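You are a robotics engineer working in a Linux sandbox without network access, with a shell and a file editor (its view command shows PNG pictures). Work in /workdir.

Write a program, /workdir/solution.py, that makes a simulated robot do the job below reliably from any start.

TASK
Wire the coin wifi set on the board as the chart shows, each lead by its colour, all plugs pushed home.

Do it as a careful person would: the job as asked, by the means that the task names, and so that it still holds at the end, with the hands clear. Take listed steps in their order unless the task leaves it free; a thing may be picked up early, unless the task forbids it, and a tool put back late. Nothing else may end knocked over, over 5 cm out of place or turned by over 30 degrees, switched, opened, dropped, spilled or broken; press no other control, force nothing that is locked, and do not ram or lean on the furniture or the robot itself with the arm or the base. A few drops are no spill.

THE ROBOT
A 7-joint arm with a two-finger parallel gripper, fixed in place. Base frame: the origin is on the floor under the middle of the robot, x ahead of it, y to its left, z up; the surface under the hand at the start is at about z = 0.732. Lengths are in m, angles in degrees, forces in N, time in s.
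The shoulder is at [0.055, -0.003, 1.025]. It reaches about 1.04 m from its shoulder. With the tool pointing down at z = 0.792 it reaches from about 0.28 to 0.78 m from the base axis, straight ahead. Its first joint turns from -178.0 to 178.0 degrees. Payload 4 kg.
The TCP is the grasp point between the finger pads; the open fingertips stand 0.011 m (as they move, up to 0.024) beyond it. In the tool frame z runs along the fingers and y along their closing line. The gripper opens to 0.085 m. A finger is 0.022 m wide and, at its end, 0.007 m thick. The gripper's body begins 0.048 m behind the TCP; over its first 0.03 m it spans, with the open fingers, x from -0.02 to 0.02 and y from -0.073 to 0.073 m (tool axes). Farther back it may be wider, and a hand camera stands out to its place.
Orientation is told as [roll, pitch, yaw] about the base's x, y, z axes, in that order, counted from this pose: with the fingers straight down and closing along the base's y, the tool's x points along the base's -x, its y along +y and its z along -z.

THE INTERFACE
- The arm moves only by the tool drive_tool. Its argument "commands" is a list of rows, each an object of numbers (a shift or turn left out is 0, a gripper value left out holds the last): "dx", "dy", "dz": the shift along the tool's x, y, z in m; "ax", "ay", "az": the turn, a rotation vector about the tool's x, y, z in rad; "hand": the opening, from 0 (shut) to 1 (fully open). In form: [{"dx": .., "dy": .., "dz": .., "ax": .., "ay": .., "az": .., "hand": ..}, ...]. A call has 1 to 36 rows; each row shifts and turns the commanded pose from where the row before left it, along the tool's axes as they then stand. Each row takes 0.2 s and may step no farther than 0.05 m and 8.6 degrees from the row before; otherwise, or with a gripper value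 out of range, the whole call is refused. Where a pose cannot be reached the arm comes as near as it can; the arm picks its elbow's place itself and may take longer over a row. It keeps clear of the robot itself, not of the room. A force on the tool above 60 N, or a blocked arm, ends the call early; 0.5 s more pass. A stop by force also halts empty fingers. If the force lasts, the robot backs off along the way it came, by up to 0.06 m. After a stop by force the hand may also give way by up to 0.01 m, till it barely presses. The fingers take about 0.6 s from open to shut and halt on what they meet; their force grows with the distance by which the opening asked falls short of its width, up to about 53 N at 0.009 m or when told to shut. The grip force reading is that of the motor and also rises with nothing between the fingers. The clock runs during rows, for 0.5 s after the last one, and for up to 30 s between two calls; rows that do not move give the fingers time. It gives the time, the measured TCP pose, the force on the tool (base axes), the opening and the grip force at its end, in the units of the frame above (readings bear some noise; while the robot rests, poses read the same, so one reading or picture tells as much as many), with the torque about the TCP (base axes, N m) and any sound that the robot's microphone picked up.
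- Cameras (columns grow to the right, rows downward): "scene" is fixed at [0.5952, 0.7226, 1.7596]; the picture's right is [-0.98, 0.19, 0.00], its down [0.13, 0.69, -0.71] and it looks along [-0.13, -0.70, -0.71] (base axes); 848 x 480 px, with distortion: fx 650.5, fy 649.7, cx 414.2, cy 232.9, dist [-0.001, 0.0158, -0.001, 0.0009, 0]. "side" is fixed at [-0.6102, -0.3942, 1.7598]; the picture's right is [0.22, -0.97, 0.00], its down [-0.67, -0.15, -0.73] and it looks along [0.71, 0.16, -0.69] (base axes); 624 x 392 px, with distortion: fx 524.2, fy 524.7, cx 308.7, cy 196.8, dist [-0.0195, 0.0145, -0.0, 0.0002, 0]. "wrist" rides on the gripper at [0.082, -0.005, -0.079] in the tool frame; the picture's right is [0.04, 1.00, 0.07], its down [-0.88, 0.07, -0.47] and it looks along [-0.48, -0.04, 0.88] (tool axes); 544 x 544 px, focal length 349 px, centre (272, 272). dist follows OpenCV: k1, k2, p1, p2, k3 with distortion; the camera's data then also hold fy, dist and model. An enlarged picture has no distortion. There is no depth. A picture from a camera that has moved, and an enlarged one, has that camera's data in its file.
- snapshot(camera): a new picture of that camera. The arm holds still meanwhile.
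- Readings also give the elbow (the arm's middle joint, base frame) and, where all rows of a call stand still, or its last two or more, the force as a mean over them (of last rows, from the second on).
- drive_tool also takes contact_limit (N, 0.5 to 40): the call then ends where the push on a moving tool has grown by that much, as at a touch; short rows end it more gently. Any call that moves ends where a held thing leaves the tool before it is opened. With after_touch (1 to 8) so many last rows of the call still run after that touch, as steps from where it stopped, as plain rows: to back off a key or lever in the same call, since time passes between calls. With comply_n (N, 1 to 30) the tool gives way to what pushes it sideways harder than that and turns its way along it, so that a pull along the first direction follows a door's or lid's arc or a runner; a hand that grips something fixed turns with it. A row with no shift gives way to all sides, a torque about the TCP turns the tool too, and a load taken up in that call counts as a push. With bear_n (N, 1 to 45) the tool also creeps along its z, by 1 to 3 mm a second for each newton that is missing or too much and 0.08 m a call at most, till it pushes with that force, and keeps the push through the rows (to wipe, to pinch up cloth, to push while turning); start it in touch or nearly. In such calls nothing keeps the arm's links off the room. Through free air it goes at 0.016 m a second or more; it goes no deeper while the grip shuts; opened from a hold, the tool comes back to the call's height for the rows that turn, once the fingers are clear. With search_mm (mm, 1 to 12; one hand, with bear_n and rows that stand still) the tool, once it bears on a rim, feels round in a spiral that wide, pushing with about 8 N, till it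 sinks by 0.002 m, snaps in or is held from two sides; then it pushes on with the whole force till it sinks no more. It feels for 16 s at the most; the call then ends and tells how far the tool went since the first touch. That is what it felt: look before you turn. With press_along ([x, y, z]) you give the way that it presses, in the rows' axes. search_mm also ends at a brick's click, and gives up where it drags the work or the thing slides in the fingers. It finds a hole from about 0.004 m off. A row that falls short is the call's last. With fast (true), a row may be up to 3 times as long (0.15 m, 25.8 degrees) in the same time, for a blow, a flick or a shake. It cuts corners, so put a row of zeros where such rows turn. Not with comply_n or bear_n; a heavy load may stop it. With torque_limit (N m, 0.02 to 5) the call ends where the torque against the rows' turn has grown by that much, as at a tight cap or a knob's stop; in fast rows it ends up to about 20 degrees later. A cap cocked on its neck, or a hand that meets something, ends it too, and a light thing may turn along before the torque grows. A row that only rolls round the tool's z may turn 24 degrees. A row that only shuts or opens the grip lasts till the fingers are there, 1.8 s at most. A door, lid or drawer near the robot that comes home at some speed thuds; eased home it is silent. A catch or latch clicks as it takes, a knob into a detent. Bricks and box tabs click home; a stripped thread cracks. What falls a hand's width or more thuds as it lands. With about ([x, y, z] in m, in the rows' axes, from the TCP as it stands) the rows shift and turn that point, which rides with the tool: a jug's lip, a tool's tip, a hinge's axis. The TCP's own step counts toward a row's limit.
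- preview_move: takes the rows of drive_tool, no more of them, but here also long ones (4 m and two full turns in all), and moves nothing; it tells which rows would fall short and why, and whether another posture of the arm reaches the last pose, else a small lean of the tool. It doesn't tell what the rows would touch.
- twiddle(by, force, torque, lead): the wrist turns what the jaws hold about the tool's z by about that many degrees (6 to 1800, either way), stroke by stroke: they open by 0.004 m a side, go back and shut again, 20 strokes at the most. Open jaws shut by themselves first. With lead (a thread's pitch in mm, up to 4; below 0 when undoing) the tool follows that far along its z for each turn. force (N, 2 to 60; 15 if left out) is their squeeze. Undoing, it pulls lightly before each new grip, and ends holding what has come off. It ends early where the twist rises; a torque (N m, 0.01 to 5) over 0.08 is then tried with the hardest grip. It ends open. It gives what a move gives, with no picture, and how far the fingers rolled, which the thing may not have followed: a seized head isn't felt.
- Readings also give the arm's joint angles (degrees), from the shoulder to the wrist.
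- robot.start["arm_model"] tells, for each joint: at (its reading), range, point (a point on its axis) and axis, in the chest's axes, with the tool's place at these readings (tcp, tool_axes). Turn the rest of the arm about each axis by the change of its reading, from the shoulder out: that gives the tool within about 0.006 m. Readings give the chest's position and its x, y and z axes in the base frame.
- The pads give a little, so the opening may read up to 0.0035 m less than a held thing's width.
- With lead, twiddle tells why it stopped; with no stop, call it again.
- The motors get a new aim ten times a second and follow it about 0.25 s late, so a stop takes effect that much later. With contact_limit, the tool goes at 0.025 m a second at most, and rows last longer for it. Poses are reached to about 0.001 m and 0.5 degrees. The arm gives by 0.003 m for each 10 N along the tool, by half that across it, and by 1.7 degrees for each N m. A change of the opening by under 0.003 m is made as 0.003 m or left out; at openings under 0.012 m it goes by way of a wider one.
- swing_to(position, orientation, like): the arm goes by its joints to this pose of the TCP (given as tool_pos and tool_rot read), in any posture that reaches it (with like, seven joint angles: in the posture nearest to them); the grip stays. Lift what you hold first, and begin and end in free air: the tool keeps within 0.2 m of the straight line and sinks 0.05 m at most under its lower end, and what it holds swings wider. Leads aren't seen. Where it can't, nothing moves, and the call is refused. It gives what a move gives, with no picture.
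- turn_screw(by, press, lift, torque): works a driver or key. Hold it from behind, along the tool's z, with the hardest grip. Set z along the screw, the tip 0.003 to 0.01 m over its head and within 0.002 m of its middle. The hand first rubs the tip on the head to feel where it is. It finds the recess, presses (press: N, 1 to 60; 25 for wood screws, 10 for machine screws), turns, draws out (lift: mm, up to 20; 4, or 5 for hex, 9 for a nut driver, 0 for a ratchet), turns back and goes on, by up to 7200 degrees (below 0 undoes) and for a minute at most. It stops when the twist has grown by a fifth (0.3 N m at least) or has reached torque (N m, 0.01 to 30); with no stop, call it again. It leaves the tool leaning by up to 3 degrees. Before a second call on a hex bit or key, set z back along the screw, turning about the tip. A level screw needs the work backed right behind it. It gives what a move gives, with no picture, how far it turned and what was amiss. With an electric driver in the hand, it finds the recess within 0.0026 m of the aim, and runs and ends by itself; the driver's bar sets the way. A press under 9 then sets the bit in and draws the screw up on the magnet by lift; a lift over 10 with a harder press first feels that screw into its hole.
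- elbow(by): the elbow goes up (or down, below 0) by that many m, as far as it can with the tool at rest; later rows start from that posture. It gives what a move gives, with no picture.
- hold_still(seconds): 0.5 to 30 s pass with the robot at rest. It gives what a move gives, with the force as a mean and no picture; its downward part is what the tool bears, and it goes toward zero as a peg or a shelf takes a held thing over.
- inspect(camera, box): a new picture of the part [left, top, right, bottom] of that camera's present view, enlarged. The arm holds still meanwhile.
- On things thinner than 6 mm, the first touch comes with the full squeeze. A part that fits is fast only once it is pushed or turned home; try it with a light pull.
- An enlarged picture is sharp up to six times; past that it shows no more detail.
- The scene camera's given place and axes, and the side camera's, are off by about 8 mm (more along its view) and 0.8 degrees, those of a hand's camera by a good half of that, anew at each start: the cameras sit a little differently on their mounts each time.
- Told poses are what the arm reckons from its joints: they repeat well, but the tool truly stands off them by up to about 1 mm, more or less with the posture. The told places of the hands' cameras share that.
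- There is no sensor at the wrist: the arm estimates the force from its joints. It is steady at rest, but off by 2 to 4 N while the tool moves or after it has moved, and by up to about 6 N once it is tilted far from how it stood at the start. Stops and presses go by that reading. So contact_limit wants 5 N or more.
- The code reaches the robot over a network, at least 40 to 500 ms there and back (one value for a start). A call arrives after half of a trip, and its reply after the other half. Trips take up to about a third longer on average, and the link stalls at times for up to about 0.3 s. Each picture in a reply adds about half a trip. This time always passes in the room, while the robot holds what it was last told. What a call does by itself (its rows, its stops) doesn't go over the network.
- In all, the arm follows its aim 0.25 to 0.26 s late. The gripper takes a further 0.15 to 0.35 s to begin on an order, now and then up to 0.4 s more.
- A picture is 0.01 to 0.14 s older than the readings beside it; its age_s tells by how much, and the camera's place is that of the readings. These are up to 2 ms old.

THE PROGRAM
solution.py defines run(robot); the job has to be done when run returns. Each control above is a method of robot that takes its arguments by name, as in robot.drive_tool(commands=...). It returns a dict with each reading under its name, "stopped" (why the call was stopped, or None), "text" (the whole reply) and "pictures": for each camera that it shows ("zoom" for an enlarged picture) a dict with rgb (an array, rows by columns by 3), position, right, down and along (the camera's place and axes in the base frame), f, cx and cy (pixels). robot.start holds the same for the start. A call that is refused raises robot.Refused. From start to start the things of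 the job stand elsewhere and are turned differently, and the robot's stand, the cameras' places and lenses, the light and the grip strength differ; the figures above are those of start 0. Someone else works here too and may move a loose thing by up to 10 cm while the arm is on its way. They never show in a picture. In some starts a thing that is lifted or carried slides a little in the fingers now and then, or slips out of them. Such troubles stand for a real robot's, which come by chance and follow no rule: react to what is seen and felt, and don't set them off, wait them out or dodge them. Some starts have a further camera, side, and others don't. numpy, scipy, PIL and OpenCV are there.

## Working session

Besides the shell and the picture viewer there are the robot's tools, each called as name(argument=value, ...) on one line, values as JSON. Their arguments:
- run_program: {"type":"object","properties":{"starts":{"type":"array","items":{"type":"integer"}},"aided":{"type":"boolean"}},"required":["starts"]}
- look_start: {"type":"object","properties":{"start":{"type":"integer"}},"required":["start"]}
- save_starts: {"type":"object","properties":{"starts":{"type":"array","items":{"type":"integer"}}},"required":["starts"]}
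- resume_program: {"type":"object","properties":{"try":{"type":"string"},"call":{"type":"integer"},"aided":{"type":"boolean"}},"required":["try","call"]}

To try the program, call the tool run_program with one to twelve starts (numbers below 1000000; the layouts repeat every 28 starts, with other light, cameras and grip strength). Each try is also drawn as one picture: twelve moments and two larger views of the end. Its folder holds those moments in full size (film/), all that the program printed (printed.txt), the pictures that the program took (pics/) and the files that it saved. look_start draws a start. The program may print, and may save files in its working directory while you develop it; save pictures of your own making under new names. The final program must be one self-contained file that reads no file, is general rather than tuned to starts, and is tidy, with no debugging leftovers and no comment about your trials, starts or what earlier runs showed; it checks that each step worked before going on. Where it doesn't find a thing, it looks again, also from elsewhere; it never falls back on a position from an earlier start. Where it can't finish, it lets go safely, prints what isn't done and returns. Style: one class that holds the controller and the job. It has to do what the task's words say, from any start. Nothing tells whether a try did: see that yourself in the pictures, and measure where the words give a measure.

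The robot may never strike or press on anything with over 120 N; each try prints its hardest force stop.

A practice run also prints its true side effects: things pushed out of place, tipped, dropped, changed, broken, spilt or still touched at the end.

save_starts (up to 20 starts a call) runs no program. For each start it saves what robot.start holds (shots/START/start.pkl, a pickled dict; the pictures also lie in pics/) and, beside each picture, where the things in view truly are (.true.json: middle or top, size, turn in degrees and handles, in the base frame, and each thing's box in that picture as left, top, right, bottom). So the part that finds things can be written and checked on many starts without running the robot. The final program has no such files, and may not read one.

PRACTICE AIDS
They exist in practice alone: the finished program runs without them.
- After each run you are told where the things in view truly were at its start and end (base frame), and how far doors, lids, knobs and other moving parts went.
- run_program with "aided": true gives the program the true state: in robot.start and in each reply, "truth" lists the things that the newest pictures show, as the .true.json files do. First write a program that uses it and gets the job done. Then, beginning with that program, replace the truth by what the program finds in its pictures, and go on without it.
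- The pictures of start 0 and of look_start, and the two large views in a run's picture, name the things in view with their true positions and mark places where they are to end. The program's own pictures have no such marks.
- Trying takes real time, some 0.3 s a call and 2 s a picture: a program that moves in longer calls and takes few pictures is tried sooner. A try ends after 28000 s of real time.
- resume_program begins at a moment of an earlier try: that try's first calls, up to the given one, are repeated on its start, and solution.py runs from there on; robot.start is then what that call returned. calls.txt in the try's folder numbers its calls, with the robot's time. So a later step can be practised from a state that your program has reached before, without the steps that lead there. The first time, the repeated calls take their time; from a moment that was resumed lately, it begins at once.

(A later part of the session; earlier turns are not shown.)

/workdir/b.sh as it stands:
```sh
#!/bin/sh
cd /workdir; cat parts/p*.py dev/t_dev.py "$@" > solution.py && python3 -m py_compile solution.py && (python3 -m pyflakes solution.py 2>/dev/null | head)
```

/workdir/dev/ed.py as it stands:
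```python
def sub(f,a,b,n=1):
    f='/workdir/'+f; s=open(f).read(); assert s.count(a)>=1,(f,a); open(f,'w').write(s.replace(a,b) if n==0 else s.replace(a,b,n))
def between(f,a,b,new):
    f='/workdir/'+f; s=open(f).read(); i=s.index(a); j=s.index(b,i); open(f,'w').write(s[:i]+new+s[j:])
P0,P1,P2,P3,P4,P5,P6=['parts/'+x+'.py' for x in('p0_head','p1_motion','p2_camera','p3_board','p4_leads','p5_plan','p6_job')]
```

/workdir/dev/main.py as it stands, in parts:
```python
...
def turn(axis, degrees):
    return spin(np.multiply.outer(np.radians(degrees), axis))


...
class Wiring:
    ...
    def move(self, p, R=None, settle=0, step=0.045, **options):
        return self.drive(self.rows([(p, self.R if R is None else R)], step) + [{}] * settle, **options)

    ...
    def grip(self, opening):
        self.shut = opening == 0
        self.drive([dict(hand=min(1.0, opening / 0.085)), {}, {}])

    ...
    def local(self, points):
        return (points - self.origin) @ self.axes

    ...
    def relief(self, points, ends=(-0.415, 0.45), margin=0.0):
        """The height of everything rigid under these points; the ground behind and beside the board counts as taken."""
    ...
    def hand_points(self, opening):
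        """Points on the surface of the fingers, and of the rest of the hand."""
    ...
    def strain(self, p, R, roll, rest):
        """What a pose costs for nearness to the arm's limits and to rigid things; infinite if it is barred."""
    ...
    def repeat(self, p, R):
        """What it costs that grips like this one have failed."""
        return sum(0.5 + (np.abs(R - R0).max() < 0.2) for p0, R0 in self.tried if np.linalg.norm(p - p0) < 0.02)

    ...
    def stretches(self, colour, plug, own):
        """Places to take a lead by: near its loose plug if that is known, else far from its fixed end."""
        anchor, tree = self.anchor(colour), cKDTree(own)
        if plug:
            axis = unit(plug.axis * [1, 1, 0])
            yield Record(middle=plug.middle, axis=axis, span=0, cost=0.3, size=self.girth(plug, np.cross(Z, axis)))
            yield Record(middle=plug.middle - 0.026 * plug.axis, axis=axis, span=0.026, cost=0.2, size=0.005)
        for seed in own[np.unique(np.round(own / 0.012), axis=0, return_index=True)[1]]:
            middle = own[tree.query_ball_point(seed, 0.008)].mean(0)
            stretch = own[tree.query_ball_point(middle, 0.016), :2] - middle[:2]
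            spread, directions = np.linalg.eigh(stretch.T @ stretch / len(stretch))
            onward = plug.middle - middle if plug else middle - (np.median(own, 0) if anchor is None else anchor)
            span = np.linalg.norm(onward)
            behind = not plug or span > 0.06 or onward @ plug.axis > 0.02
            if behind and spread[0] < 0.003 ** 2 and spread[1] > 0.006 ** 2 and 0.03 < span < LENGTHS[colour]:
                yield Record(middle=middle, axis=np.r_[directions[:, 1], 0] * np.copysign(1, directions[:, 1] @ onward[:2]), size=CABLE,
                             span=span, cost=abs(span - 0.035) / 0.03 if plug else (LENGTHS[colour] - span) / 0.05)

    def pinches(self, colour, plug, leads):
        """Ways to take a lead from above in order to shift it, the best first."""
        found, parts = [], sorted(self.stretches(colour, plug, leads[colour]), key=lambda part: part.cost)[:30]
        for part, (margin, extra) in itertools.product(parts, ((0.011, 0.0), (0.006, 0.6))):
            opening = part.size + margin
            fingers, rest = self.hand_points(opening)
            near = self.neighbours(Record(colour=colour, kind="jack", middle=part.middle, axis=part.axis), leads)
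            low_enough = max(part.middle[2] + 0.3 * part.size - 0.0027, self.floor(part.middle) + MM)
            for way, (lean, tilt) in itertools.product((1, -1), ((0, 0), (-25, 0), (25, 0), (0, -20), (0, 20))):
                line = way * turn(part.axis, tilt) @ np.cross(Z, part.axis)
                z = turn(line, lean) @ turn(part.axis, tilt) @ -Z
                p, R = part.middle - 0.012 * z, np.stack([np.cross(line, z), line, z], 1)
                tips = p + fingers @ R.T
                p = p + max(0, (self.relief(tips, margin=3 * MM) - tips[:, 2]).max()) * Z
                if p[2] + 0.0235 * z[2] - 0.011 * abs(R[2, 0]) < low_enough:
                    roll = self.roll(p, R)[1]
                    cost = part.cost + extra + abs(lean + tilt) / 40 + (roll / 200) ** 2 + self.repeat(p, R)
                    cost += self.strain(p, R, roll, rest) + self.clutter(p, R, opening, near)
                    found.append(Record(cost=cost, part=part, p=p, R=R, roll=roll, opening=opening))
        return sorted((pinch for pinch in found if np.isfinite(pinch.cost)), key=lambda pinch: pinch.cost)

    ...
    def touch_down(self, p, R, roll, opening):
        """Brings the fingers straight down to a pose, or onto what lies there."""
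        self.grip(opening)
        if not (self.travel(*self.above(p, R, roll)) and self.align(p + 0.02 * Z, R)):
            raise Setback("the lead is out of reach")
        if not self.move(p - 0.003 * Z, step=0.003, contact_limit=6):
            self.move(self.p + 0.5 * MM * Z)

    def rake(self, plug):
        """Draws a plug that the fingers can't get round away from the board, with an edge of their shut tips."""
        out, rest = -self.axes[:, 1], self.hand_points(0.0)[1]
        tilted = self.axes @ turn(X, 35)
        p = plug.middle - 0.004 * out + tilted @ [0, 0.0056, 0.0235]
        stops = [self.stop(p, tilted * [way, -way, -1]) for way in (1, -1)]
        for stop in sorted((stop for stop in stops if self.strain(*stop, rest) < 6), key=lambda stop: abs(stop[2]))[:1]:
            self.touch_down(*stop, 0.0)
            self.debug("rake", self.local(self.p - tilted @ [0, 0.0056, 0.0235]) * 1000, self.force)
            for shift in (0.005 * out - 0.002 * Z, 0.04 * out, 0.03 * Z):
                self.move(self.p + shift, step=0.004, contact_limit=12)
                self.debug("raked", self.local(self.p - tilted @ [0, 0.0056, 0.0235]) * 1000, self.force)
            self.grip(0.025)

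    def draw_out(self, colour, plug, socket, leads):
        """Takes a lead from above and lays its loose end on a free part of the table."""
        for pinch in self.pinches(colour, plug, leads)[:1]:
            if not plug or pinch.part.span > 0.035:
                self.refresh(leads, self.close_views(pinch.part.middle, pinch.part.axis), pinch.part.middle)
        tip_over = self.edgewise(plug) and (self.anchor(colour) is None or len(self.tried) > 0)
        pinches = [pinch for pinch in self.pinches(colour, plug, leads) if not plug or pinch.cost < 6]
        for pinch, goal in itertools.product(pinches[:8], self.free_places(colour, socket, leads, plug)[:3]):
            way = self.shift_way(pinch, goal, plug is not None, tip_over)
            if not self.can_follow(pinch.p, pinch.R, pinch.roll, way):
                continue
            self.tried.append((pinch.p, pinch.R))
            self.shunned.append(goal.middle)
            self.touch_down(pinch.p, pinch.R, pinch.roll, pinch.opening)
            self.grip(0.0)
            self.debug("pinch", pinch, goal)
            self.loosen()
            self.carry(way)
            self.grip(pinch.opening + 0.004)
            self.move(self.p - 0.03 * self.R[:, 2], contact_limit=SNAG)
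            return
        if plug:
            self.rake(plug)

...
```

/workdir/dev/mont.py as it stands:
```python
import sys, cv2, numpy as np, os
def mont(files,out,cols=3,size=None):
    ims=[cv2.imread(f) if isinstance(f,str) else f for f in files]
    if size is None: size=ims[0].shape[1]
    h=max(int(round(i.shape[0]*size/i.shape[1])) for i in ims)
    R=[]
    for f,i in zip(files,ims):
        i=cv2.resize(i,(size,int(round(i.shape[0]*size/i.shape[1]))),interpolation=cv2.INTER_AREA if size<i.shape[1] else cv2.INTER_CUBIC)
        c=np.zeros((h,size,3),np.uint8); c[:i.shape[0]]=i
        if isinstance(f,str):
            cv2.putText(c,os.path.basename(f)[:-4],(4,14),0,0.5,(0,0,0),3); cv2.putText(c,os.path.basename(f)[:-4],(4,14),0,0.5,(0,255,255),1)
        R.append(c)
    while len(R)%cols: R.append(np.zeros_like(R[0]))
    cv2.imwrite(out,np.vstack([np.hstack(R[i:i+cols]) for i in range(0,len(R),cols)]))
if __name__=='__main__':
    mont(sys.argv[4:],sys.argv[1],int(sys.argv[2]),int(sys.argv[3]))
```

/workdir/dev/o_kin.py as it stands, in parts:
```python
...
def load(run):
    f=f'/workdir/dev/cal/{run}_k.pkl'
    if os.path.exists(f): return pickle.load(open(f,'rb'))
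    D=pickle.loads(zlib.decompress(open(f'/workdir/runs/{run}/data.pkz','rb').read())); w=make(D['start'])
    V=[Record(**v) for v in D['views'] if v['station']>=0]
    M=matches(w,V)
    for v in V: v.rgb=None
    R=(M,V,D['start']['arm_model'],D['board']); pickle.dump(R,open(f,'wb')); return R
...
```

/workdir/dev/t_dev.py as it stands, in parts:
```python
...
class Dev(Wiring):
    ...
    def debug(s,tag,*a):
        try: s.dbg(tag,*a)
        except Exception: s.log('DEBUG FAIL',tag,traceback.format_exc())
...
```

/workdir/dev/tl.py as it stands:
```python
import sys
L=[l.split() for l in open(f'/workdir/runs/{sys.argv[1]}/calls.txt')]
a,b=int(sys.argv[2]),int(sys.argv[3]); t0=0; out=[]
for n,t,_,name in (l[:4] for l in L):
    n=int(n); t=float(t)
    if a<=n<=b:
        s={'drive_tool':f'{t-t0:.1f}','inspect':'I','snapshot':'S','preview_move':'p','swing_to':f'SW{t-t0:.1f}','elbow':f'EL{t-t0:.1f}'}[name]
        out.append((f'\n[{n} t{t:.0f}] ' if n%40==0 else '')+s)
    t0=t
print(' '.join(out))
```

View /workdir/runs/027_start160/film.png

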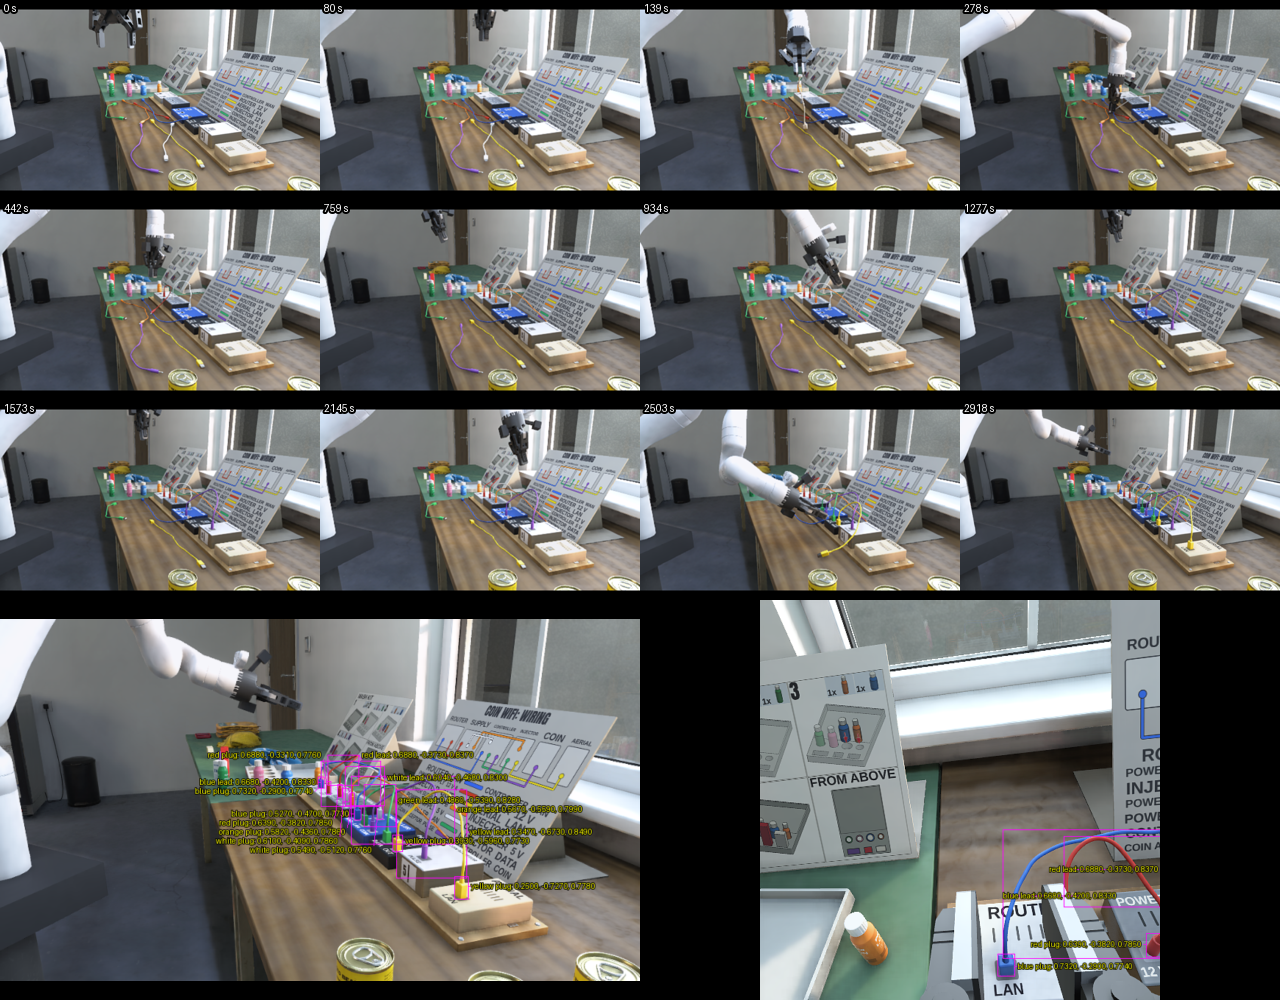

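```bash
cd /workdir; grep -c trace.pk solution.py; python3 dev/tl.py 027_start160 400 900; ls runs/027_start160/pics | grep png | sed 's/_.*//' | sort -n | tr '\n' ' ' | cut -c1-1800
```

```text
1

[400 t529] I p 2.7 I p 2.8 I p 2.0 I p 1.3 p 2.7 1.2 1.9 I 1.7 1.0 1.9 0.9 1.6 1.5 9.9 9.1 7.4 9.5 9.0 I 1.2 1.0 1.1 1.0 0.9 0.8 0.9 0.8 0.9 0.8 0.9 
[440 t612] 0.9 0.8 0.9 0.8 0.9 0.9 0.8 0.8 1.7 3.1 6.7 p 2.6 I I p 2.1 I I p 2.1 I I p 1.9 I p 2.1 I p 2.3 I p 1.3 p 2.3 1.2 1.9 1.1 1.0 
[480 t657] 1.1 I 1.7 1.0 1.1 1.0 2.1 0.8 1.7 1.6 6.4 10.0 2.5 1.7 7.9 SW6.2 1.3 I I p 1.9 I I p 2.1 I I p 2.0 I I p 1.7 I I p 1.6 I I p 
[520 t721] 1.8 I I p 2.1 I I p 2.0 I I p 1.8 I I p 2.0 I p 2.0 I p 1.4 I 5.8 p 2.6 I I p 1.9 I I p 2.2 I I p 2.1 I 
[560 t755] I p 1.7 I I p 2.3 I p 2.0 I p 1.9 I p 1.7 I I p 1.8 I I p 2.0 I I p 2.0 I I p 1.7 I I p 3.2 I p 1.9 I 
[600 t788] p 1.9 I 6.4 p 2.4 I I p 2.0 I I p 2.2 I I p 2.1 I I p 1.7 I I p 2.4 I p 1.9 I p 1.8 I p 1.6 I I p 1.7 I 
[640 t824] I p 2.0 I I p 2.1 I I p 1.7 I I p 3.2 I p 1.9 I p 1.5 I 6.5 p 2.6 I I SW3.7 1.3 I I p 2.2 I I p 2.0 I I p 
[680 t865] 1.8 I I p 1.7 I I p 1.7 I I p 2.0 I I p 2.0 I I p 1.8 I I p 2.1 I p 1.9 I p 1.5 I 6.5 p 2.5 I I p 1.9 I 
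[720 t901] I p 2.2 I I p 2.1 I I p 1.7 I I p 1.6 I I p 1.8 I I p 2.1 I I p 2.0 I I p 1.8 I I p 2.0 I p 1.9 I p 
[760 t931] 1.5 I p 2.2 I p 1.9 I p 1.8 I 6.0 p 2.4 I I p 2.0 I I p 2.3 I I p 2.0 I I p 1.7 I I p 1.6 I I p 1.8 I I 
[800 t965] p 2.0 I I p 2.0 I I p 1.8 I I p 1.8 I p 1.9 I p 1.7 I p 1.8 I p 1.9 I p 1.5 I p 2.0 I p 1.9 I p 1.4 I 6.1 
[840 t1003] p 2.7 I I p 2.1 I I p 2.3 I I p 2.0 I I p 1.6 I I p 2.7 I p 1.9 I p 1.9 I p 1.7 p 3.1 1.8 1.3 1.8 1.1 1.0 1.2 I 
[880 t1043] 1.7 1.8 0.8 1.7 1.5 9.6 8.1 8.5 9.1 I 1.2 1.0 1.2 1.0 0.9 0.9 0.9 0.8 1.0 0.9 0.9
000 000 000 006 010 011 012 015 016 017 021 022 023 027 028 029 033 034 035 038 039 040 044 045 046 049 050 051 055 056 057 060 061 065 066 071 072 075 076 080 081 085 086 089 090 094 095 098 099 103 104 107 108 113 117 120 130 148 179 180 183 184 187 188 192 195 198 208 222 223 226 227 230 231 234 238 241 248 259 283 284 288 289 292 293 296 299 302 314 325 352 353 356 357 360 361 364 367 370 379 391 416 417 420 421 424 425 428 429 433 434 437 440 443 446 449 452 460 473 499 500 503 504 507 508 511 514 518 528 545 546 549 550 553 554 557 558 561 562 565 566 570 571 574 575 578 579 582 583 586 589 592 596 597 600 601 604 605 608 609 612 613 617 620 623 626 627 630 631 634 635 638 639 642 643 646 649 652 656 657 661 662 665 666 669 670 673 674 677 680 683 686 687 690 691 694 695 698 699 702 703 706 709 713 717 718 721 722 725 726 729 730 733 734 737 738 741 742 745 746 749 750 753 754 757 760 764 768 769 772 773 776 777 780 781 784 785 788 789 792 793 796 797 800 801 804 805 808 811 814 818 821 824 828 829 832 833 836 837 840 841 844 845 848 849 852 853 856 857 860 861 864 865 868 871 874 878 881 884 887 890 893 897 898 901 902 905 906 909 910 913 914 917 920 923 935 945 972 973 976 977 980 981 984 987 990 1000 1014 1038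 1039 1042 1043 1047 1048 1051 1052 1055 1056 1059 1062 1065 1068 1069 1072 1073 1076 1077 1080 1081 1084 1085 1088 1091 1094 1098 1099 1102 1103 1106 1107 1110 1111 1114 1115 1118 1119 1123 1124 1127 1128 1131 1132 1135 1136 1139 1142 1145 1149 1150 1153 1154 1157 1158 1161 1162 1165 1166 1169 1170 1173 1174 1177 1178 1181 1182 1185 1186 1189 1192 1195 1200 1201 1204 1205 1208 1209 1212 1213 1216 1217 1220 1223 1226 1229 1230 1233 1234 1237 1238 1241 1242 1245 1246 1249 1252 1255 1259 1260 1263 1264 1267 1268 1271 1272 1275 1276 1279 1282 1286 1289 1290 1
```

```bash
cd /workdir/runs/027_start160/pics && python3 /workdir/dev/mont.py /tmp/m.png 3 450 473_zoom.png 528_zoom.png 550_zoom.png 586_zoom.png 589_zoom.png 592_zoom.png
```

```text
(no output)
```

View /tmp/m.png

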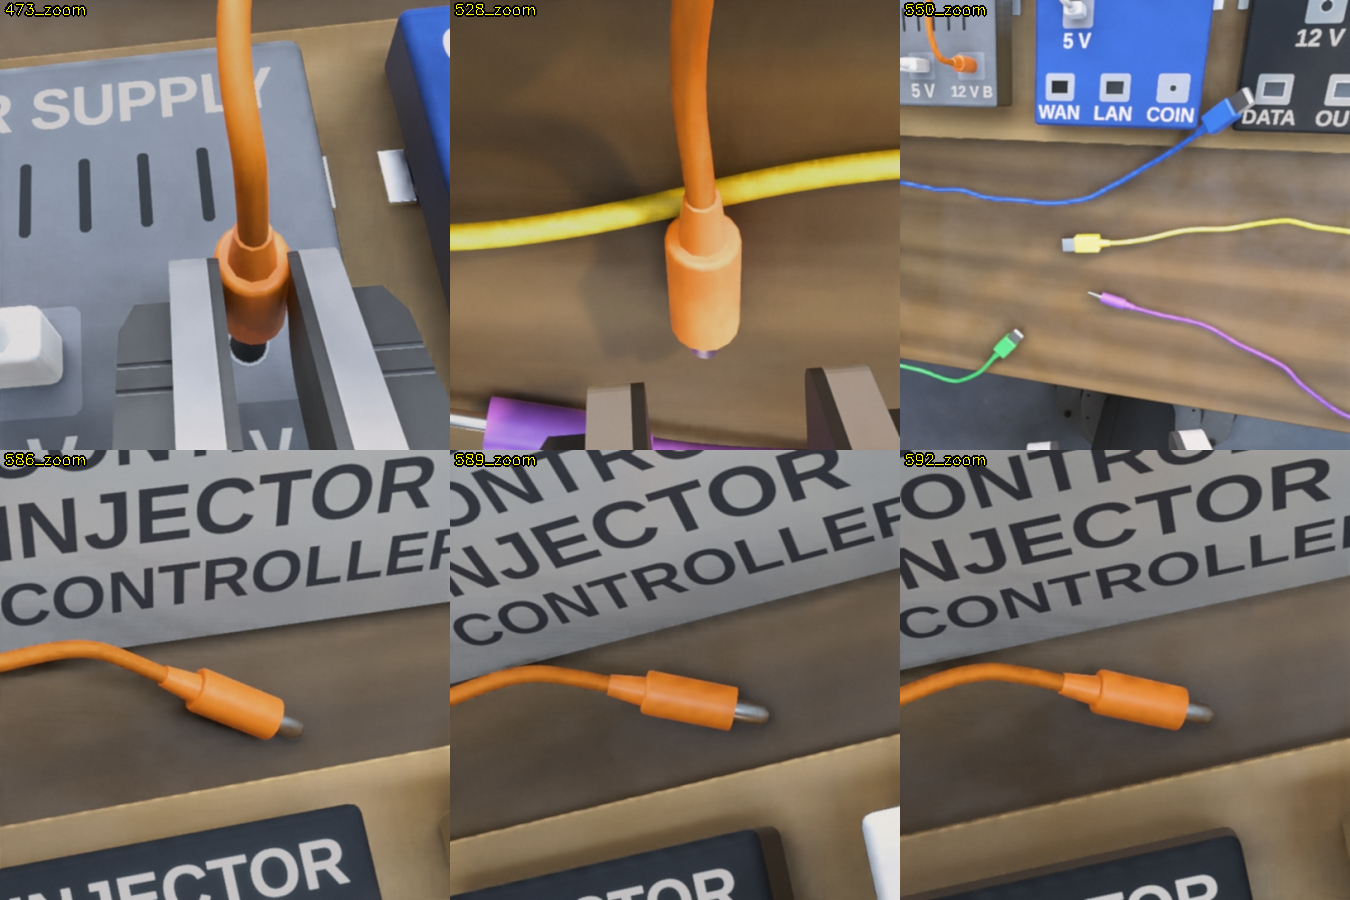

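```bash
cd /workdir/dev && python3 - <<'E'
from ed import *
sub(P5,'''        found, parts = [], sorted(self.stretches(colour, plug, leads[colour]), key=lambda part: part.cost)[:30]
        for part, (margin, extra) in itertools.product(parts, ((0.011, 0.0), (0.006, 0.6))):
''','''        found, parts = [], sorted(self.stretches(colour, plug, leads[colour]), key=lambda part: part.cost)
        parts = [part for part in parts if part.middle[2] > self.relief(part.middle[None])[0] - 0.003]
        for part, (margin, extra) in itertools.product(parts[:30], ((0.011, 0.0), (0.006, 0.6))):
''')
between(P6,"    def rake(self, plug):","    def draw_out(",'''    def rake(self, plug):
        """Draws a plug away from the board's front with an edge of the shut fingertips; tells whether it could be tried."""
        out, rest = -self.axes[:, 1], self.hand_points(0.0)[1]
        tilted = self.axes @ turn(X, 35)
        p = plug.middle - 0.004 * out + tilted @ [0, 0.0056, 0.0235]
        stops = [self.stop(p, tilted * [way, -way, -1]) for way in (1, -1)]
        stops = [stop for stop in stops if self.strain(*stop, rest) < 6 and self.repeat(*stop[:2]) < 1]
        if not stops or self.local(plug.middle)[1] > -0.045:
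            return False
        stop = min(stops, key=lambda stop: abs(stop[2]))
        self.tried.append(stop[:2])
        self.touch_down(*stop, 0.0)
        self.debug("rake", self.local(self.p - tilted @ [0, 0.0056, 0.0235]) * 1000, self.force)
        for shift in (0.005 * out - 0.002 * Z, 0.04 * out, 0.03 * Z):
            self.move(self.p + shift, step=0.004, contact_limit=12)
            self.debug("raked", self.local(self.p - tilted @ [0, 0.0056, 0.0235]) * 1000, self.force)
        self.grip(0.025)
        return True

''')
sub(P6,'''        if plug:
            self.rake(plug)
''','''        if plug and not self.rake(plug):
            self.draw_out(colour, None, socket, leads)
''')
E
cd ..; ./b.sh
```

```text
(no output)
```

run_program(starts=[155,160,151,159,161,162,163,164,165])

```text
start 155: the program ran to its end; ended at 2353 s after 1523 calls; force stops 0; side effects: none; picture: runs/028_start155/film.png
truly, at the start (base frame, m): blue lead middle [0.47, -0.251, 0.729]; blue plug middle [0.57, -0.063, 0.731], turned -12.0 degrees; blue plug middle [0.296, -0.382, 0.731], turned 114.0 degrees; red lead middle [0.629, -0.071, 0.728]; red plug middle [0.676, 0.04, 0.73], turned 13.0 degrees; red plug middle [0.562, -0.183, 0.73], turned 152.0 degrees; yellow lead middle [0.436, -0.245, 0.73]; yellow plug middle [0.459, -0.076, 0.732], turned 1.0 degrees; yellow plug middle [0.354, -0.4, 0.731], turned 145.0 degrees; orange lead middle [0.532, -0.032, 0.729]; orange plug middle [0.619, 0.129, 0.731], turned -46.0 degrees; orange plug middle [0.411, -0.138, 0.73], turned 84.0 degrees; white lead middle [0.443, -0.337, 0.728]; white plug middle [0.533, -0.241, 0.729], turned -43.0 degrees; white plug middle [0.377, -0.444,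 0.729], turned 159.0 degrees; green lead middle [0.56, 0.029, 0.728]
truly, at the end (base frame, m): blue lead middle [0.747, -0.124, 0.818]; blue plug middle [0.619, -0.21, 0.774], turned 58.0 degrees; blue plug middle [0.777, 0.013, 0.776], turned 58.0 degrees; red lead middle [0.759, -0.072, 0.82]; red plug middle [0.742, -0.04, 0.778], turned 164.0 degrees; red plug middle [0.708, -0.099, 0.788], turned 120.0 degrees; yellow lead middle [0.498, -0.469, 0.833]; yellow plug middle [0.518, -0.366, 0.774], turned 58.0 degrees; yellow plug middle [0.411, -0.528, 0.78], turned 58.0 degrees; orange lead middle [0.621, -0.246, 0.807]; orange plug middle [0.571, -0.374, 0.776], turned 69.0 degrees; orange plug middle [0.663, -0.168, 0.788], turned 86.0 degrees; white lead middle [0.66, -0.192, 0.797]; white plug middle [0.686, -0.134, 0.788], turned 58.0 degrees; white plug middle [0.654, -0.247, 0.777], turned 55.0 degrees; green lead middle [0.592, -0.295, 0.837]
seated 14

start 160: the program ran to its end; ended at 2125 s after 1417 calls; force stops 0; side effects: none; picture: runs/028_start160/film.png
truly, at the start (base frame, m): blue lead middle [0.532, -0.359, 0.732]; blue plug middle [0.693, -0.204, 0.731], turned -47.0 degrees; blue plug middle [0.435, -0.538, 0.766], turned 170.0 degrees; red lead middle [0.553, -0.318, 0.728]; red plug middle [0.616, -0.203, 0.73], turned -30.0 degrees; red plug middle [0.493, -0.435, 0.73], turned 151.0 degrees; yellow lead middle [0.32, -0.528, 0.728]; yellow plug middle [0.434, -0.392, 0.731], turned -47.0 degrees; yellow plug middle [0.2, -0.658, 0.731], turned 128.0 degrees; orange lead middle [0.549, -0.272, 0.728]; orange plug middle [0.637, -0.118, 0.73], turned -35.0 degrees; orange plug middle [0.405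, -0.36, 0.73], turned 84.0 degrees; white lead middle [0.312, -0.515, 0.729]; white plug middle [0.438, -0.479, 0.73], turned -76.0 degrees; white plug middle [0.192, -0.561, 0.729], turned 115.0 degrees; green lead middle [0.456, -0.156, 0.726]
truly, at the end (base frame, m): blue lead middle [0.666, -0.42, 0.836]; blue plug middle [0.527, -0.47, 0.773], turned 45.0 degrees; blue plug middle [0.732, -0.29, 0.774], turned 45.0 degrees; red lead middle [0.683, -0.375, 0.839]; red plug middle [0.688, -0.331, 0.776], turned 47.0 degrees; red plug middle [0.639, -0.382, 0.785], turned 86.0 degrees; yellow lead middle [0.343, -0.659, 0.85]; yellow plug middle [0.25, -0.727, 0.778], turned 44.0 degrees; yellow plug middle [0.393, -0.595, 0.773], turned 44.0 degrees; orange lead middle [0.547, -0.535, 0.831]; orange plug middle [0.581, -0.436, 0.785], turned 48.0 degrees; orange plug middle [0.44, -0.615, 0.774], turned 99.0 degrees; white lead middle [0.603, -0.469, 0.833]; white plug middle [0.61, -0.409, 0.786], turned 45.0 degrees; white plug middle [0.549, -0.511, 0.776], turned 45.0 degrees; green lead middle [0.471, -0.533, 0.841]
seated 14

start 151: the program ran to its end; ended at 2354 s after 1752 calls; force stops 2, the hardest at 60 N; side effects: none; picture: runs/028_start151/film.png
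truly, at the start (base frame, m): blue lead middle [0.419, -0.46, 0.737]; blue plug middle [0.602, -0.325, 0.74], turned -53.0 degrees; blue plug middle [0.236, -0.593, 0.74], turned 126.0 degrees; red lead middle [0.551, -0.364, 0.737]; red plug middle [0.663, -0.294, 0.739], turned -58.0 degrees; red plug middle [0.44, -0.435, 0.739], turned 122.0 degrees; yellow lead middle [0.194, -0.532, 0.737]; yellow plug middle [0.332, -0.472, 0.74], turned -100.0 degrees; yellow plug middle [0.132, -0.672, 0.74], turned 139.0 degrees; orange lead middle [0.518, -0.245, 0.736]; orange plug middle [0.662, -0.141, 0.739], turned -36.0 degrees; orange plug middle [0.35, -0.317, 0.739], turned 116.0 degrees; white lead middle [0.132, -0.534, 0.736]; white plug middle [0.228, -0.444, 0.738], turned -56.0 degrees; white plug middle [0.044, -0.628, 0.738], turned 122.0 degrees; green lead middle [0.533, -0.211, 0.738]
truly, at the end (base frame, m): blue lead middle [0.602, -0.392, 0.803]; blue plug middle [0.737, -0.31, 0.785], turned -144.0 degrees; blue plug middle [0.509, -0.462, 0.783], turned 36.0 degrees; red lead middle [0.684, -0.378, 0.849]; red plug middle [0.632, -0.39, 0.796], turned 152.0 degrees; red plug middle [0.685, -0.348, 0.787], turned 43.0 degrees; yellow lead middle [0.31, -0.644, 0.848]; yellow plug middle [0.358, -0.57, 0.783], turned 37.0 degrees; yellow plug middle [0.2, -0.682, 0.789], turned 35.0 degrees; orange lead middle [0.501, -0.541, 0.861]; orange plug middle [0.565, -0.438, 0.796], turned -176.0 degrees; orange plug middle [0.404, -0.597, 0.785], turned -97.0 degrees; white lead middle [0.581, -0.472, 0.851]; white plug middle [0.599, -0.414, 0.797], turned 36.0 degrees; white plug middle [0.528, -0.508, 0.786], turned 36.0 degrees; green lead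 middle [0.462, -0.531, 0.835]
seated 14

start 159: the program ran to its end; ended at 1590 s after 1125 calls; force stops 0; side effects: none; picture: runs/028_start159/film.png
truly, at the start (base frame, m): blue lead middle [0.393, -0.376, 0.729]; blue plug middle [0.559, -0.22, 0.732], turned -45.0 degrees; blue plug middle [0.226, -0.529, 0.735], turned 133.0 degrees; red lead middle [0.53, -0.238, 0.731]; red plug middle [0.576, -0.133, 0.731], turned -17.0 degrees; red plug middle [0.424, -0.304, 0.732], turned 111.0 degrees; yellow lead middle [0.263, -0.476, 0.731]; yellow plug middle [0.372, -0.345, 0.732], turned -43.0 degrees; yellow plug middle [0.175, -0.606, 0.733], turned -178.0 degrees; orange lead middle [0.49, -0.214, 0.731]; orange plug middle [0.637, -0.102, 0.732], turned -47.0 degrees; orange plug middle [0.346, -0.326, 0.731], turned 119.0 degrees; white lead middle [0.127, -0.503, 0.729]; white plug middle [0.238, -0.441, 0.73], turned -55.0 degrees; white plug middle [0.015, -0.559, 0.73], turned 129.0 degrees; green lead middle [0.441, -0.107, 0.729]
truly, at the end (base frame, m): blue lead middle [0.624, -0.356, 0.842]; blue plug middle [0.483, -0.408, 0.775], turned 43.0 degrees; blue plug middle [0.689, -0.229, 0.777], turned 44.0 degrees; red lead middle [0.648, -0.304, 0.829]; red plug middle [0.596, -0.321, 0.789], turned 152.0 degrees; red plug middle [0.642, -0.273, 0.779], turned 40.0 degrees; yellow lead middle [0.293, -0.631, 0.833]; yellow plug middle [0.347, -0.536, 0.775], turned 44.0 degrees; yellow plug middle [0.205, -0.667, 0.781], turned 44.0 degrees; orange lead middle [0.498, -0.486, 0.845]; orange plug middle [0.535, -0.378, 0.789], turned 49.0 degrees; orange plug middle [0.396, -0.556, 0.777], turned 64.0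 degrees; white lead middle [0.559, -0.411, 0.839]; white plug middle [0.566, -0.349, 0.789], turned 45.0 degrees; white plug middle [0.507, -0.452, 0.78], turned 45.0 degrees; green lead middle [0.439, -0.484, 0.822]
seated 14

start 161: the program ran to its end; ended at 2149 s after 1269 calls; force stops 0; side effects: none; picture: runs/028_start161/film.png
truly, at the start (base frame, m): blue lead middle [0.465, -0.262, 0.731]; blue plug middle [0.608, -0.087, 0.733], turned -42.0 degrees; blue plug middle [0.332, -0.445, 0.733], turned 142.0 degrees; red lead middle [0.501, -0.134, 0.73]; red plug middle [0.573, -0.031, 0.732], turned -24.0 degrees; red plug middle [0.396, -0.21, 0.732], turned 122.0 degrees; yellow lead middle [0.347, -0.39, 0.732]; yellow plug middle [0.492, -0.297, 0.734], turned -59.0 degrees; yellow plug middle [0.241, -0.522, 0.733], turned 157.0 degrees; orange lead middle [0.538, -0.153, 0.73]; orange plug middle [0.689, -0.047, 0.732], turned -55.0 degrees; orange plug middle [0.386, -0.259, 0.732], turned 125.0 degrees; white lead middle [0.192, -0.466, 0.729]; white plug middle [0.269, -0.366, 0.731], turned -52.0 degrees; white plug middle [0.17, -0.586, 0.731], turned -177.0 degrees; green lead middle [0.528, 0.016, 0.73]
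truly, at the end (base frame, m): blue lead middle [0.709, -0.22, 0.841]; blue plug middle [0.577, -0.285, 0.774], turned 50.0 degrees; blue plug middle [0.765, -0.085, 0.776], turned 49.0 degrees; red lead middle [0.724, -0.181, 0.837]; red plug middle [0.725, -0.131, 0.777], turned 54.0 degrees; red plug middle [0.681, -0.187, 0.787], turned -10.0 degrees; yellow lead middle [0.422, -0.505, 0.845]; yellow plug middle [0.327, -0.567, 0.78], turned 50.0 degrees; yellow plug middle [0.456, -0.422, 0.774], turned 50.0 degrees; orange lead middle [0.6, -0.35, 0.841]; orange plug middle [0.504, -0.437, 0.776], turned 112.0 degrees; orange plug middle [0.629, -0.245, 0.787], turned 46.0 degrees; white lead middle [0.651, -0.281, 0.836]; white plug middle [0.655, -0.216, 0.788], turned 49.0 degrees; white plug middle [0.604, -0.324, 0.777], turned 50.0 degrees; green lead middle [0.544, -0.36, 0.83]
seated 14

start 162: the program ran to its end; ended at 1759 s after 986 calls; force stops 0; side effects: none; picture: runs/028_start162/film.png
truly, at the start (base frame, m): blue lead middle [0.522, 0.001, 0.742]; blue plug middle [0.52, 0.228, 0.747], turned -1.0 degrees; blue plug middle [0.53, -0.225, 0.745], turned -178.0 degrees; red lead middle [0.494, 0.201, 0.742]; red plug middle [0.55, 0.3, 0.745], turned -64.0 degrees; red plug middle [0.489, 0.085, 0.744], turned 175.0 degrees; yellow lead middle [0.499, -0.194, 0.742]; yellow plug middle [0.471, -0.019, 0.745], turned 9.0 degrees; yellow plug middle [0.528, -0.369, 0.745], turned -171.0 degrees; orange lead middle [0.436, 0.16, 0.741]; orange plug middle [0.468, 0.34, 0.744], turned -6.0 degrees; orange plug middle [0.437, -0.019, 0.744], turned -167.0 degrees; white lead middle [0.465, -0.289, 0.741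]; white plug middle [0.445, -0.164, 0.743], turned 24.0 degrees; white plug middle [0.443, -0.411, 0.743], turned 140.0 degrees; green lead middle [0.358, 0.151, 0.742]
truly, at the end (base frame, m): blue lead middle [0.676, 0.149, 0.848]; blue plug middle [0.614, 0.018, 0.787], turned 90.0 degrees; blue plug middle [0.627, 0.291, 0.789], turned 89.0 degrees; red lead middle [0.653, 0.216, 0.835]; red plug middle [0.629, 0.16, 0.8], turned 154.0 degrees; red plug middle [0.626, 0.229, 0.791], turned 86.0 degrees; yellow lead middle [0.635, -0.255, 0.865]; yellow plug middle [0.612, -0.167, 0.787], turned 89.0 degrees; yellow plug middle [0.607, -0.36, 0.793], turned 90.0 degrees; orange lead middle [0.673, -0.022, 0.848]; orange plug middle [0.659, -0.146, 0.789], turned -119.0 degrees; orange plug middle [0.628, 0.079, 0.8], turned 108.0 degrees; white lead middle [0.673, 0.074, 0.842]; white plug middle [0.629, 0.12, 0.801], turned 90.0 degrees; white plug middle [0.661, 0.006, 0.79], turned 88.0 degrees; green lead middle [0.636, -0.057, 0.841]
seated 14

start 163: the program ran to its end; ended at 1786 s after 1211 calls; force stops 0; side effects: none; picture: runs/028_start163/film.png
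truly, at the start (base frame, m): blue lead middle [0.387, -0.332, 0.737]; blue plug middle [0.553, -0.182, 0.741], turned -54.0 degrees; blue plug middle [0.252, -0.51, 0.741], turned 130.0 degrees; red lead middle [0.471, -0.093, 0.741]; red plug middle [0.582, -0.059, 0.74], turned -99.0 degrees; red plug middle [0.437, -0.194, 0.74], turned -175.0 degrees; yellow lead middle [0.322, -0.352, 0.739]; yellow plug middle [0.398, -0.233, 0.741], turned 6.0 degrees; yellow plug middle [0.186, -0.427, 0.741], turned 160.0 degrees; orange lead middle [0.45, -0.112, 0.737]; orange plug middle [0.569, 0.026, 0.74], turned -58.0 degrees; orange plug middle [0.326, -0.248, 0.74], turned 132.0 degrees; white lead middle [0.246, -0.475, 0.738]; white plug middle [0.254, -0.352, 0.74], turned 15.0 degrees; white plug middle [0.19, -0.59, 0.739], turned 147.0 degrees; green lead middle [0.442, -0.089, 0.738]
truly, at the end (base frame, m): blue lead middle [0.594, -0.229, 0.816]; blue plug middle [0.7, -0.104, 0.785], turned -130.0 degrees; blue plug middle [0.513, -0.303, 0.783], turned 49.0 degrees; red lead middle [0.665, -0.191, 0.847]; red plug middle [0.659, -0.151, 0.786], turned 26.0 degrees; red plug middle [0.617, -0.205, 0.796], turned 56.0 degrees; yellow lead middle [0.344, -0.528, 0.863]; yellow plug middle [0.263, -0.587, 0.789], turned 49.0 degrees; yellow plug middle [0.392, -0.442, 0.783], turned 50.0 degrees; orange lead middle [0.537, -0.377, 0.849]; orange plug middle [0.564, -0.266, 0.796], turned 54.0 degrees; orange plug middle [0.441, -0.457, 0.784], turned 95.0 degrees; white lead middle [0.588, -0.299, 0.847]; white plug middle [0.591, -0.235, 0.797], turned 49.0 degrees; white plug middle [0.541, -0.343, 0.786], turned 50.0 degrees; green lead middle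 [0.476, -0.373, 0.832]
seated 14

start 164: the program ran to its end; ended at 1673 s after 1191 calls; force stops 0; side effects: none; picture: runs/028_start164/film.png
truly, at the start (base frame, m): blue lead middle [0.281, -0.5, 0.738]; blue plug middle [0.459, -0.361, 0.741], turned -52.0 degrees; blue plug middle [0.102, -0.64, 0.741], turned 128.0 degrees; red lead middle [0.501, -0.245, 0.742]; red plug middle [0.615, -0.191, 0.741], turned -57.0 degrees; red plug middle [0.385, -0.284, 0.74], turned 133.0 degrees; yellow lead middle [0.226, -0.47, 0.738]; yellow plug middle [0.368, -0.367, 0.741], turned -51.0 degrees; yellow plug middle [0.103, -0.592, 0.741], turned 144.0 degrees; orange lead middle [0.428, -0.298, 0.738]; orange plug middle [0.594, -0.214, 0.74], turned -63.0 degrees; orange plug middle [0.263, -0.382, 0.74], turned 117.0 degrees; white lead middle [0.089, -0.541, 0.738]; white plug middle [0.135, -0.424, 0.74], turned 2.0 degrees; white plug middle [0.036, -0.657, 0.739], turned 146.0 degrees; green lead middle [0.404, -0.258, 0.738]
truly, at the end (base frame, m): blue lead middle [0.588, -0.402, 0.851]; blue plug middle [0.661, -0.29, 0.785], turned 39.0 degrees; blue plug middle [0.439, -0.448, 0.783], turned 38.0 degrees; red lead middle [0.602, -0.378, 0.844]; red plug middle [0.612, -0.327, 0.787], turned 20.0 degrees; red plug middle [0.559, -0.373, 0.796], turned -1.0 degrees; yellow lead middle [0.244, -0.63, 0.854]; yellow plug middle [0.293, -0.561, 0.783], turned 37.0 degrees; yellow plug middle [0.138, -0.678, 0.789], turned 39.0 degrees; orange lead middle [0.435, -0.522, 0.863]; orange plug middle [0.496, -0.422, 0.796], turned 3.0 degrees; orange plug middle [0.338, -0.585, 0.785], turned 67.0 degrees; white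 lead middle [0.506, -0.46, 0.849]; white plug middle [0.528, -0.397, 0.797], turned 39.0 degrees; white plug middle [0.457, -0.494, 0.787], turned 39.0 degrees; green lead middle [0.389, -0.516, 0.841]
seated 14

start 165: the program ran to its end; ended at 1585 s after 1128 calls; force stops 0; side effects: none; picture: runs/028_start165/film.png
truly, at the start (base frame, m): blue lead middle [0.338, -0.49, 0.741]; blue plug middle [0.518, -0.353, 0.744], turned -61.0 degrees; blue plug middle [0.151, -0.611, 0.744], turned 103.0 degrees; red lead middle [0.487, -0.273, 0.741]; red plug middle [0.605, -0.234, 0.743], turned -90.0 degrees; red plug middle [0.41, -0.364, 0.743], turned 144.0 degrees; yellow lead middle [0.251, -0.6, 0.741]; yellow plug middle [0.38, -0.486, 0.744], turned -47.0 degrees; yellow plug middle [0.102, -0.665, 0.744], turned 78.0 degrees; orange lead middle [0.456, -0.259, 0.741]; orange plug middle [0.591, -0.133, 0.743], turned -47.0 degrees; orange plug middle [0.32, -0.385, 0.743], turned 133.0 degrees; white lead middle [0.146, -0.526, 0.741]; white plug middle [0.226, -0.431, 0.742], turned -74.0 degrees; white plug middle [0.083, -0.639, 0.742], turned 150.0 degrees; green lead middle [0.445, -0.223, 0.741]
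truly, at the end (base frame, m): blue lead middle [0.628, -0.419, 0.851]; blue plug middle [0.694, -0.295, 0.787], turned 42.0 degrees; blue plug middle [0.485, -0.472, 0.785], turned 44.0 degrees; red lead middle [0.656, -0.368, 0.841]; red plug middle [0.599, -0.386, 0.798], turned 71.0 degrees; red plug middle [0.649, -0.336, 0.789], turned 52.0 degrees; yellow lead middle [0.299, -0.664, 0.854]; yellow plug middle [0.204, -0.724, 0.791], turned -136.0 degrees; yellow plug middle [0.349, -0.595, 0.786], turned 43.0 degrees; orange lead middle [0.492, -0.546, 0.862]; orange plug middle [0.541, -0.439, 0.799], turned 2.0 degrees; orange plug middle [0.395, -0.615, 0.787], turned 94.0 degrees; white lead middle [0.557, -0.473, 0.842]; white plug middle [0.57, -0.412, 0.799], turned 42.0 degrees; white plug middle [0.508, -0.513, 0.789], turned -139.0 degrees; green lead middle [0.445, -0.537, 0.84]
seated 14
```

```bash
cd /workdir; mkdir -p old/v10; cp parts/* old/v10/; ./sm 028; grep -h "STOP" runs/028_*/log.txt | cut -c1-330; grep -c REACH runs/028_*/log.txt runs/026_*/log.txt | tr '\n' ' '
cat > solution.py <<'E'
def run(robot):
    s = robot.start
    print(s["text"][:1500])
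    import cv2
    for cam in ("scene", "wrist"):
        cv2.imwrite(cam + ".png", robot.snapshot(camera=cam)["pictures"][cam]["rgb"][:, :, ::-1])
E
cd dev; python3 - <<'E'
import json,glob,os,numpy as np
np.set_printoptions(suppress=True,precision=3,linewidth=200)
run='027_start155'
C=[int(l.split()[0]) for l in open(f'/workdir/runs/{run}/calls.txt') if l.split()[-1] in('inspect','snapshot')]
N=sorted(int(os.path.basename(f).split('_')[0]) for f in glob.glob(f'/workdir/runs/{run}/pics/*.png')); N=[n for n in N if n>0]
for c,n in zip(C,N):
    if 1215<c<1262:
        j=json.load(open(glob.glob(f'/workdir/runs/{run}/pics/{n:03d}_*.json')[0])); print(c,n,np.array(j['position']),np.array(j['along']),np.array(j['right']))
E
```

```text
151: WH WH RE RE or:awk@392 OR OR GR stop@654 GR PU PU YE YE bl:awk@964 bl:awk@1030 stop@1080 bl:awk@1083 bl:awk@1141 bl:awk@1189 bl:awk@1262 bl:awk@1320 bl:awk@1390 stop@1448 bl:awk@1451 bl:awk@1509 bl:awk@1582 BL BL check 1752 t2354 END 14 wall 2621 cpu 175
155: wh:awk@150 WH wh:awk@262 wh:awk@308 wh:awk@355 wh:noin@418 wh:noin@479 WH re:awk@591 RE RE OR OR GR gr:awk@966 GR PU PU YE ye:awk@1288 YE BL BL check 1523 t2353 END 14 wall 2962 cpu 146
159: WH WH RE RE OR OR GR GR PU PU YE YE BL bl:awk@1018 BL check 1125 t1590 END 14 wall 1961 cpu 88
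160: WH WH2 RE RE OR OR GR gr:awk@596 gr:noin@653 gr:awk@698 hooked@761 hooked@764 POP@766 GR check{'controller LAN'} gr:awk@847 GR PU PU YE YE BL bl:awk@1308 BL check 1417 t2124 END 14 wall 2681 cpu 154
161: WH6 WH2 RE RE OR OR GR stop@677 gr:noin@694 GR PU PU YE YE BL bl:awk@1164 BL check 1269 t2148 END 14 wall 2470 cpu 90
162: WH WH RE RE OR OR GR GR PU PU YE YE BL bl:awk@887 BL check 986 t1758 END 14 wall 1912 cpu 88
163: WH2 WH RE RE OR OR GR2 GR2 PU PU YE YE bl:awk@959 bl:awk@1034 BL BL check 1211 t1786 END 14 wall 2090 cpu 87
164: WH WH re:under@241 RE RE OR or:under@489 OR GR GR PU PU YE YE bl:awk@1005 BL BL check 1191 t1673 END 14 wall 1994 cpu 84
165: WH WH RE RE OR OR GR GR PU PU YE YE BL bl:awk@1019 BL check 1128 t1585 END 14 wall 1981 cpu 89
654 t904 STOP drive_tool stopped in row 10: the held thing left the tool; the commanded pose is now the measured one [-104.4, 61.0, -48.7, 109.6, -26.8, -13.2, 80.8]
1080 t1522 STOP drive_tool stopped in row 5: the force on the tool passed its limit at 60 N (the readings are from after the stop); the commanded pose is now the measured one [-94.1, 49.4, -17.0, 109.0, 30.5, -9.3, 90.3]
1448 t1937 STOP drive_tool stopped in row 5: the force on the tool passed its limit at 60 N (the readings are from after the stop); the commanded pose is now the measured one [-3.7, 51.1, 27.6, 105.8, 1.2, -2.6, -129.3]
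677 t1101 STOP drive_tool stopped in row 7: the held thing left the tool; the commanded pose is now the measured one [19.8, 68.4, 54.9, 117.3, -27.3, -7.8, -52.3]
runs/028_start151/log.txt:0 runs/028_start155/log.txt:1 runs/028_start159/log.txt:3 runs/028_start160/log.txt:2 runs/028_start161/log.txt:0 runs/028_start162/log.txt:0 runs/028_start163/log.txt:0 runs/028_start164/log.txt:0 runs/028_start165/log.txt:2 runs/026_start137/log.txt:2 runs/026_start142/log.txt:1 runs/026_start144/log.txt:2 runs/026_start145/log.txt:1 runs/026_start146/log.txt:0 runs/026_start147/log.txt:0 runs/026_start148/log.txt:1 runs/026_start149/log.txt:0 runs/026_start150/log.txt:0 1218 1280 [ 0.459 -0.322  0.901] [ 0.693 -0.403 -0.598] [-0.505 -0.863 -0.004]
1238 1300 [ 0.413 -0.292  0.928] [ 0.69  -0.407 -0.599] [-0.505 -0.863  0.006]
1239 1301 [ 0.413 -0.292  0.928] [ 0.69  -0.407 -0.599] [-0.505 -0.863  0.006]
1242 1304 [ 0.416 -0.298  0.933] [ 0.675 -0.397 -0.622] [-0.505 -0.863  0.003]
1243 1305 [ 0.416 -0.298  0.933] [ 0.675 -0.397 -0.622] [-0.505 -0.863  0.003]
1246 1308 [ 0.414 -0.305  0.937] [ 0.67  -0.386 -0.634] [-0.505 -0.863 -0.009]
1247 1309 [ 0.414 -0.305  0.937] [ 0.67  -0.386 -0.634] [-0.505 -0.863 -0.009]
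1249 1311 [ 0.517 -0.499  1.085] [ 0.04   0.395 -0.918] [-0.58  -0.739 -0.343]
1252 1314 [ 0.51  -0.343  1.086] [ 0.075 -0.093 -0.993] [-0.618 -0.786  0.027]
1255 1317 [ 0.667 -0.338  1.085] [-0.411 -0.087 -0.908] [-0.578 -0.745  0.333]
1258 1320 [ 0.588 -0.279  1.105] [-0.258 -0.228 -0.939] [-0.579 -0.742  0.339]
1261 1323 [ 0.463 -0.372  1.105] [ 0.15   0.07  -0.986] [-0.608 -0.78  -0.148]
```

resume_program(try="027_start155", call=1235)

```text
start 155: the program ran to its end; ended at 1750 s after 2 calls; force stops 1, the hardest at 373 N; side effects: none; picture: runs/029_start155/film.png
truly, at the start (base frame, m): blue lead middle [0.47, -0.251, 0.729]; blue plug middle [0.57, -0.063, 0.731], turned -12.0 degrees; blue plug middle [0.296, -0.382, 0.731], turned 114.0 degrees; red lead middle [0.629, -0.071, 0.728]; red plug middle [0.676, 0.04, 0.73], turned 13.0 degrees; red plug middle [0.562, -0.183, 0.73], turned 152.0 degrees; yellow lead middle [0.436, -0.245, 0.73]; yellow plug middle [0.459, -0.076, 0.732], turned 1.0 degrees; yellow plug middle [0.354, -0.4, 0.731], turned 145.0 degrees; orange lead middle [0.532, -0.032, 0.729]; orange plug middle [0.619, 0.129, 0.731], turned -46.0 degrees; orange plug middle [0.411, -0.138, 0.73], turned 84.0 degrees; white lead middle [0.443, -0.337, 0.728]; white plug middle [0.533, -0.241, 0.729], turned -43.0 degrees; white plug middle [0.377, -0.444, 0.729], turned 159.0 degrees; green lead middle [0.56, 0.029, 0.728]
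truly, at the end (base frame, m): blue lead middle [0.473, -0.25, 0.729]; blue plug middle [0.585, -0.062, 0.731], turned -19.0 degrees; blue plug middle [0.297, -0.381, 0.731], turned 110.0 degrees; red lead middle [0.759, -0.074, 0.825]; red plug middle [0.708, -0.099, 0.788], turned 131.0 degrees; red plug middle [0.742, -0.04, 0.778], turned 71.0 degrees; yellow lead middle [0.465, -0.409, 0.788]; yellow plug middle [0.348, -0.351, 0.735], turned 112.0 degrees; yellow plug middle [0.518, -0.366, 0.774], turned 57.0 degrees; orange lead middle [0.635, -0.272, 0.829]; orange plug middle [0.571, -0.374, 0.776], turned 153.0 degrees; orange plug middle [0.663, -0.168, 0.788], turned -147.0 degrees; white lead middle [0.675, -0.197, 0.825]; white plug middle [0.686, -0.134, 0.789], turned 57.0 degrees; white plug middle [0.653, -0.247, 0.777], turned -123.0 degrees; green lead middle [0.584, -0.31, 0.836]
time: 1749.9
tool_pos: [0.4541, -0.3246, 0.8297]
tool_rot: [0.2, 74.8, 147.4]
wrist_force: [1.2, -2.2, -3.0]
wrist_torque: [-0.11, -0.34, 0.38]
gripper_width: 0.0244
grasp_force: 0.0
joint angles: [-38.0, 70.6, 12.8, 145.1, -166.9, 111.5, 175.5]
elbow: [0.369, -0.249, 1.1631]
out of reach, approached as far as the arm can: row 1 (row 1: joint 4, 7 at its end (1 is at the shoulder); short by 0.007 m and 0.0 degrees)
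joints allow a turn about the tool's z of: [360.0, 0.0]
chest position: [0.0001, 0.0, 1.0249]
chest axes: [[1.0, 0.0, 0.0], [0.0, 1.0, 0.0], [0.0, 0.0, 1.0]]
stops so far: 3, the hardest at 373 N
```

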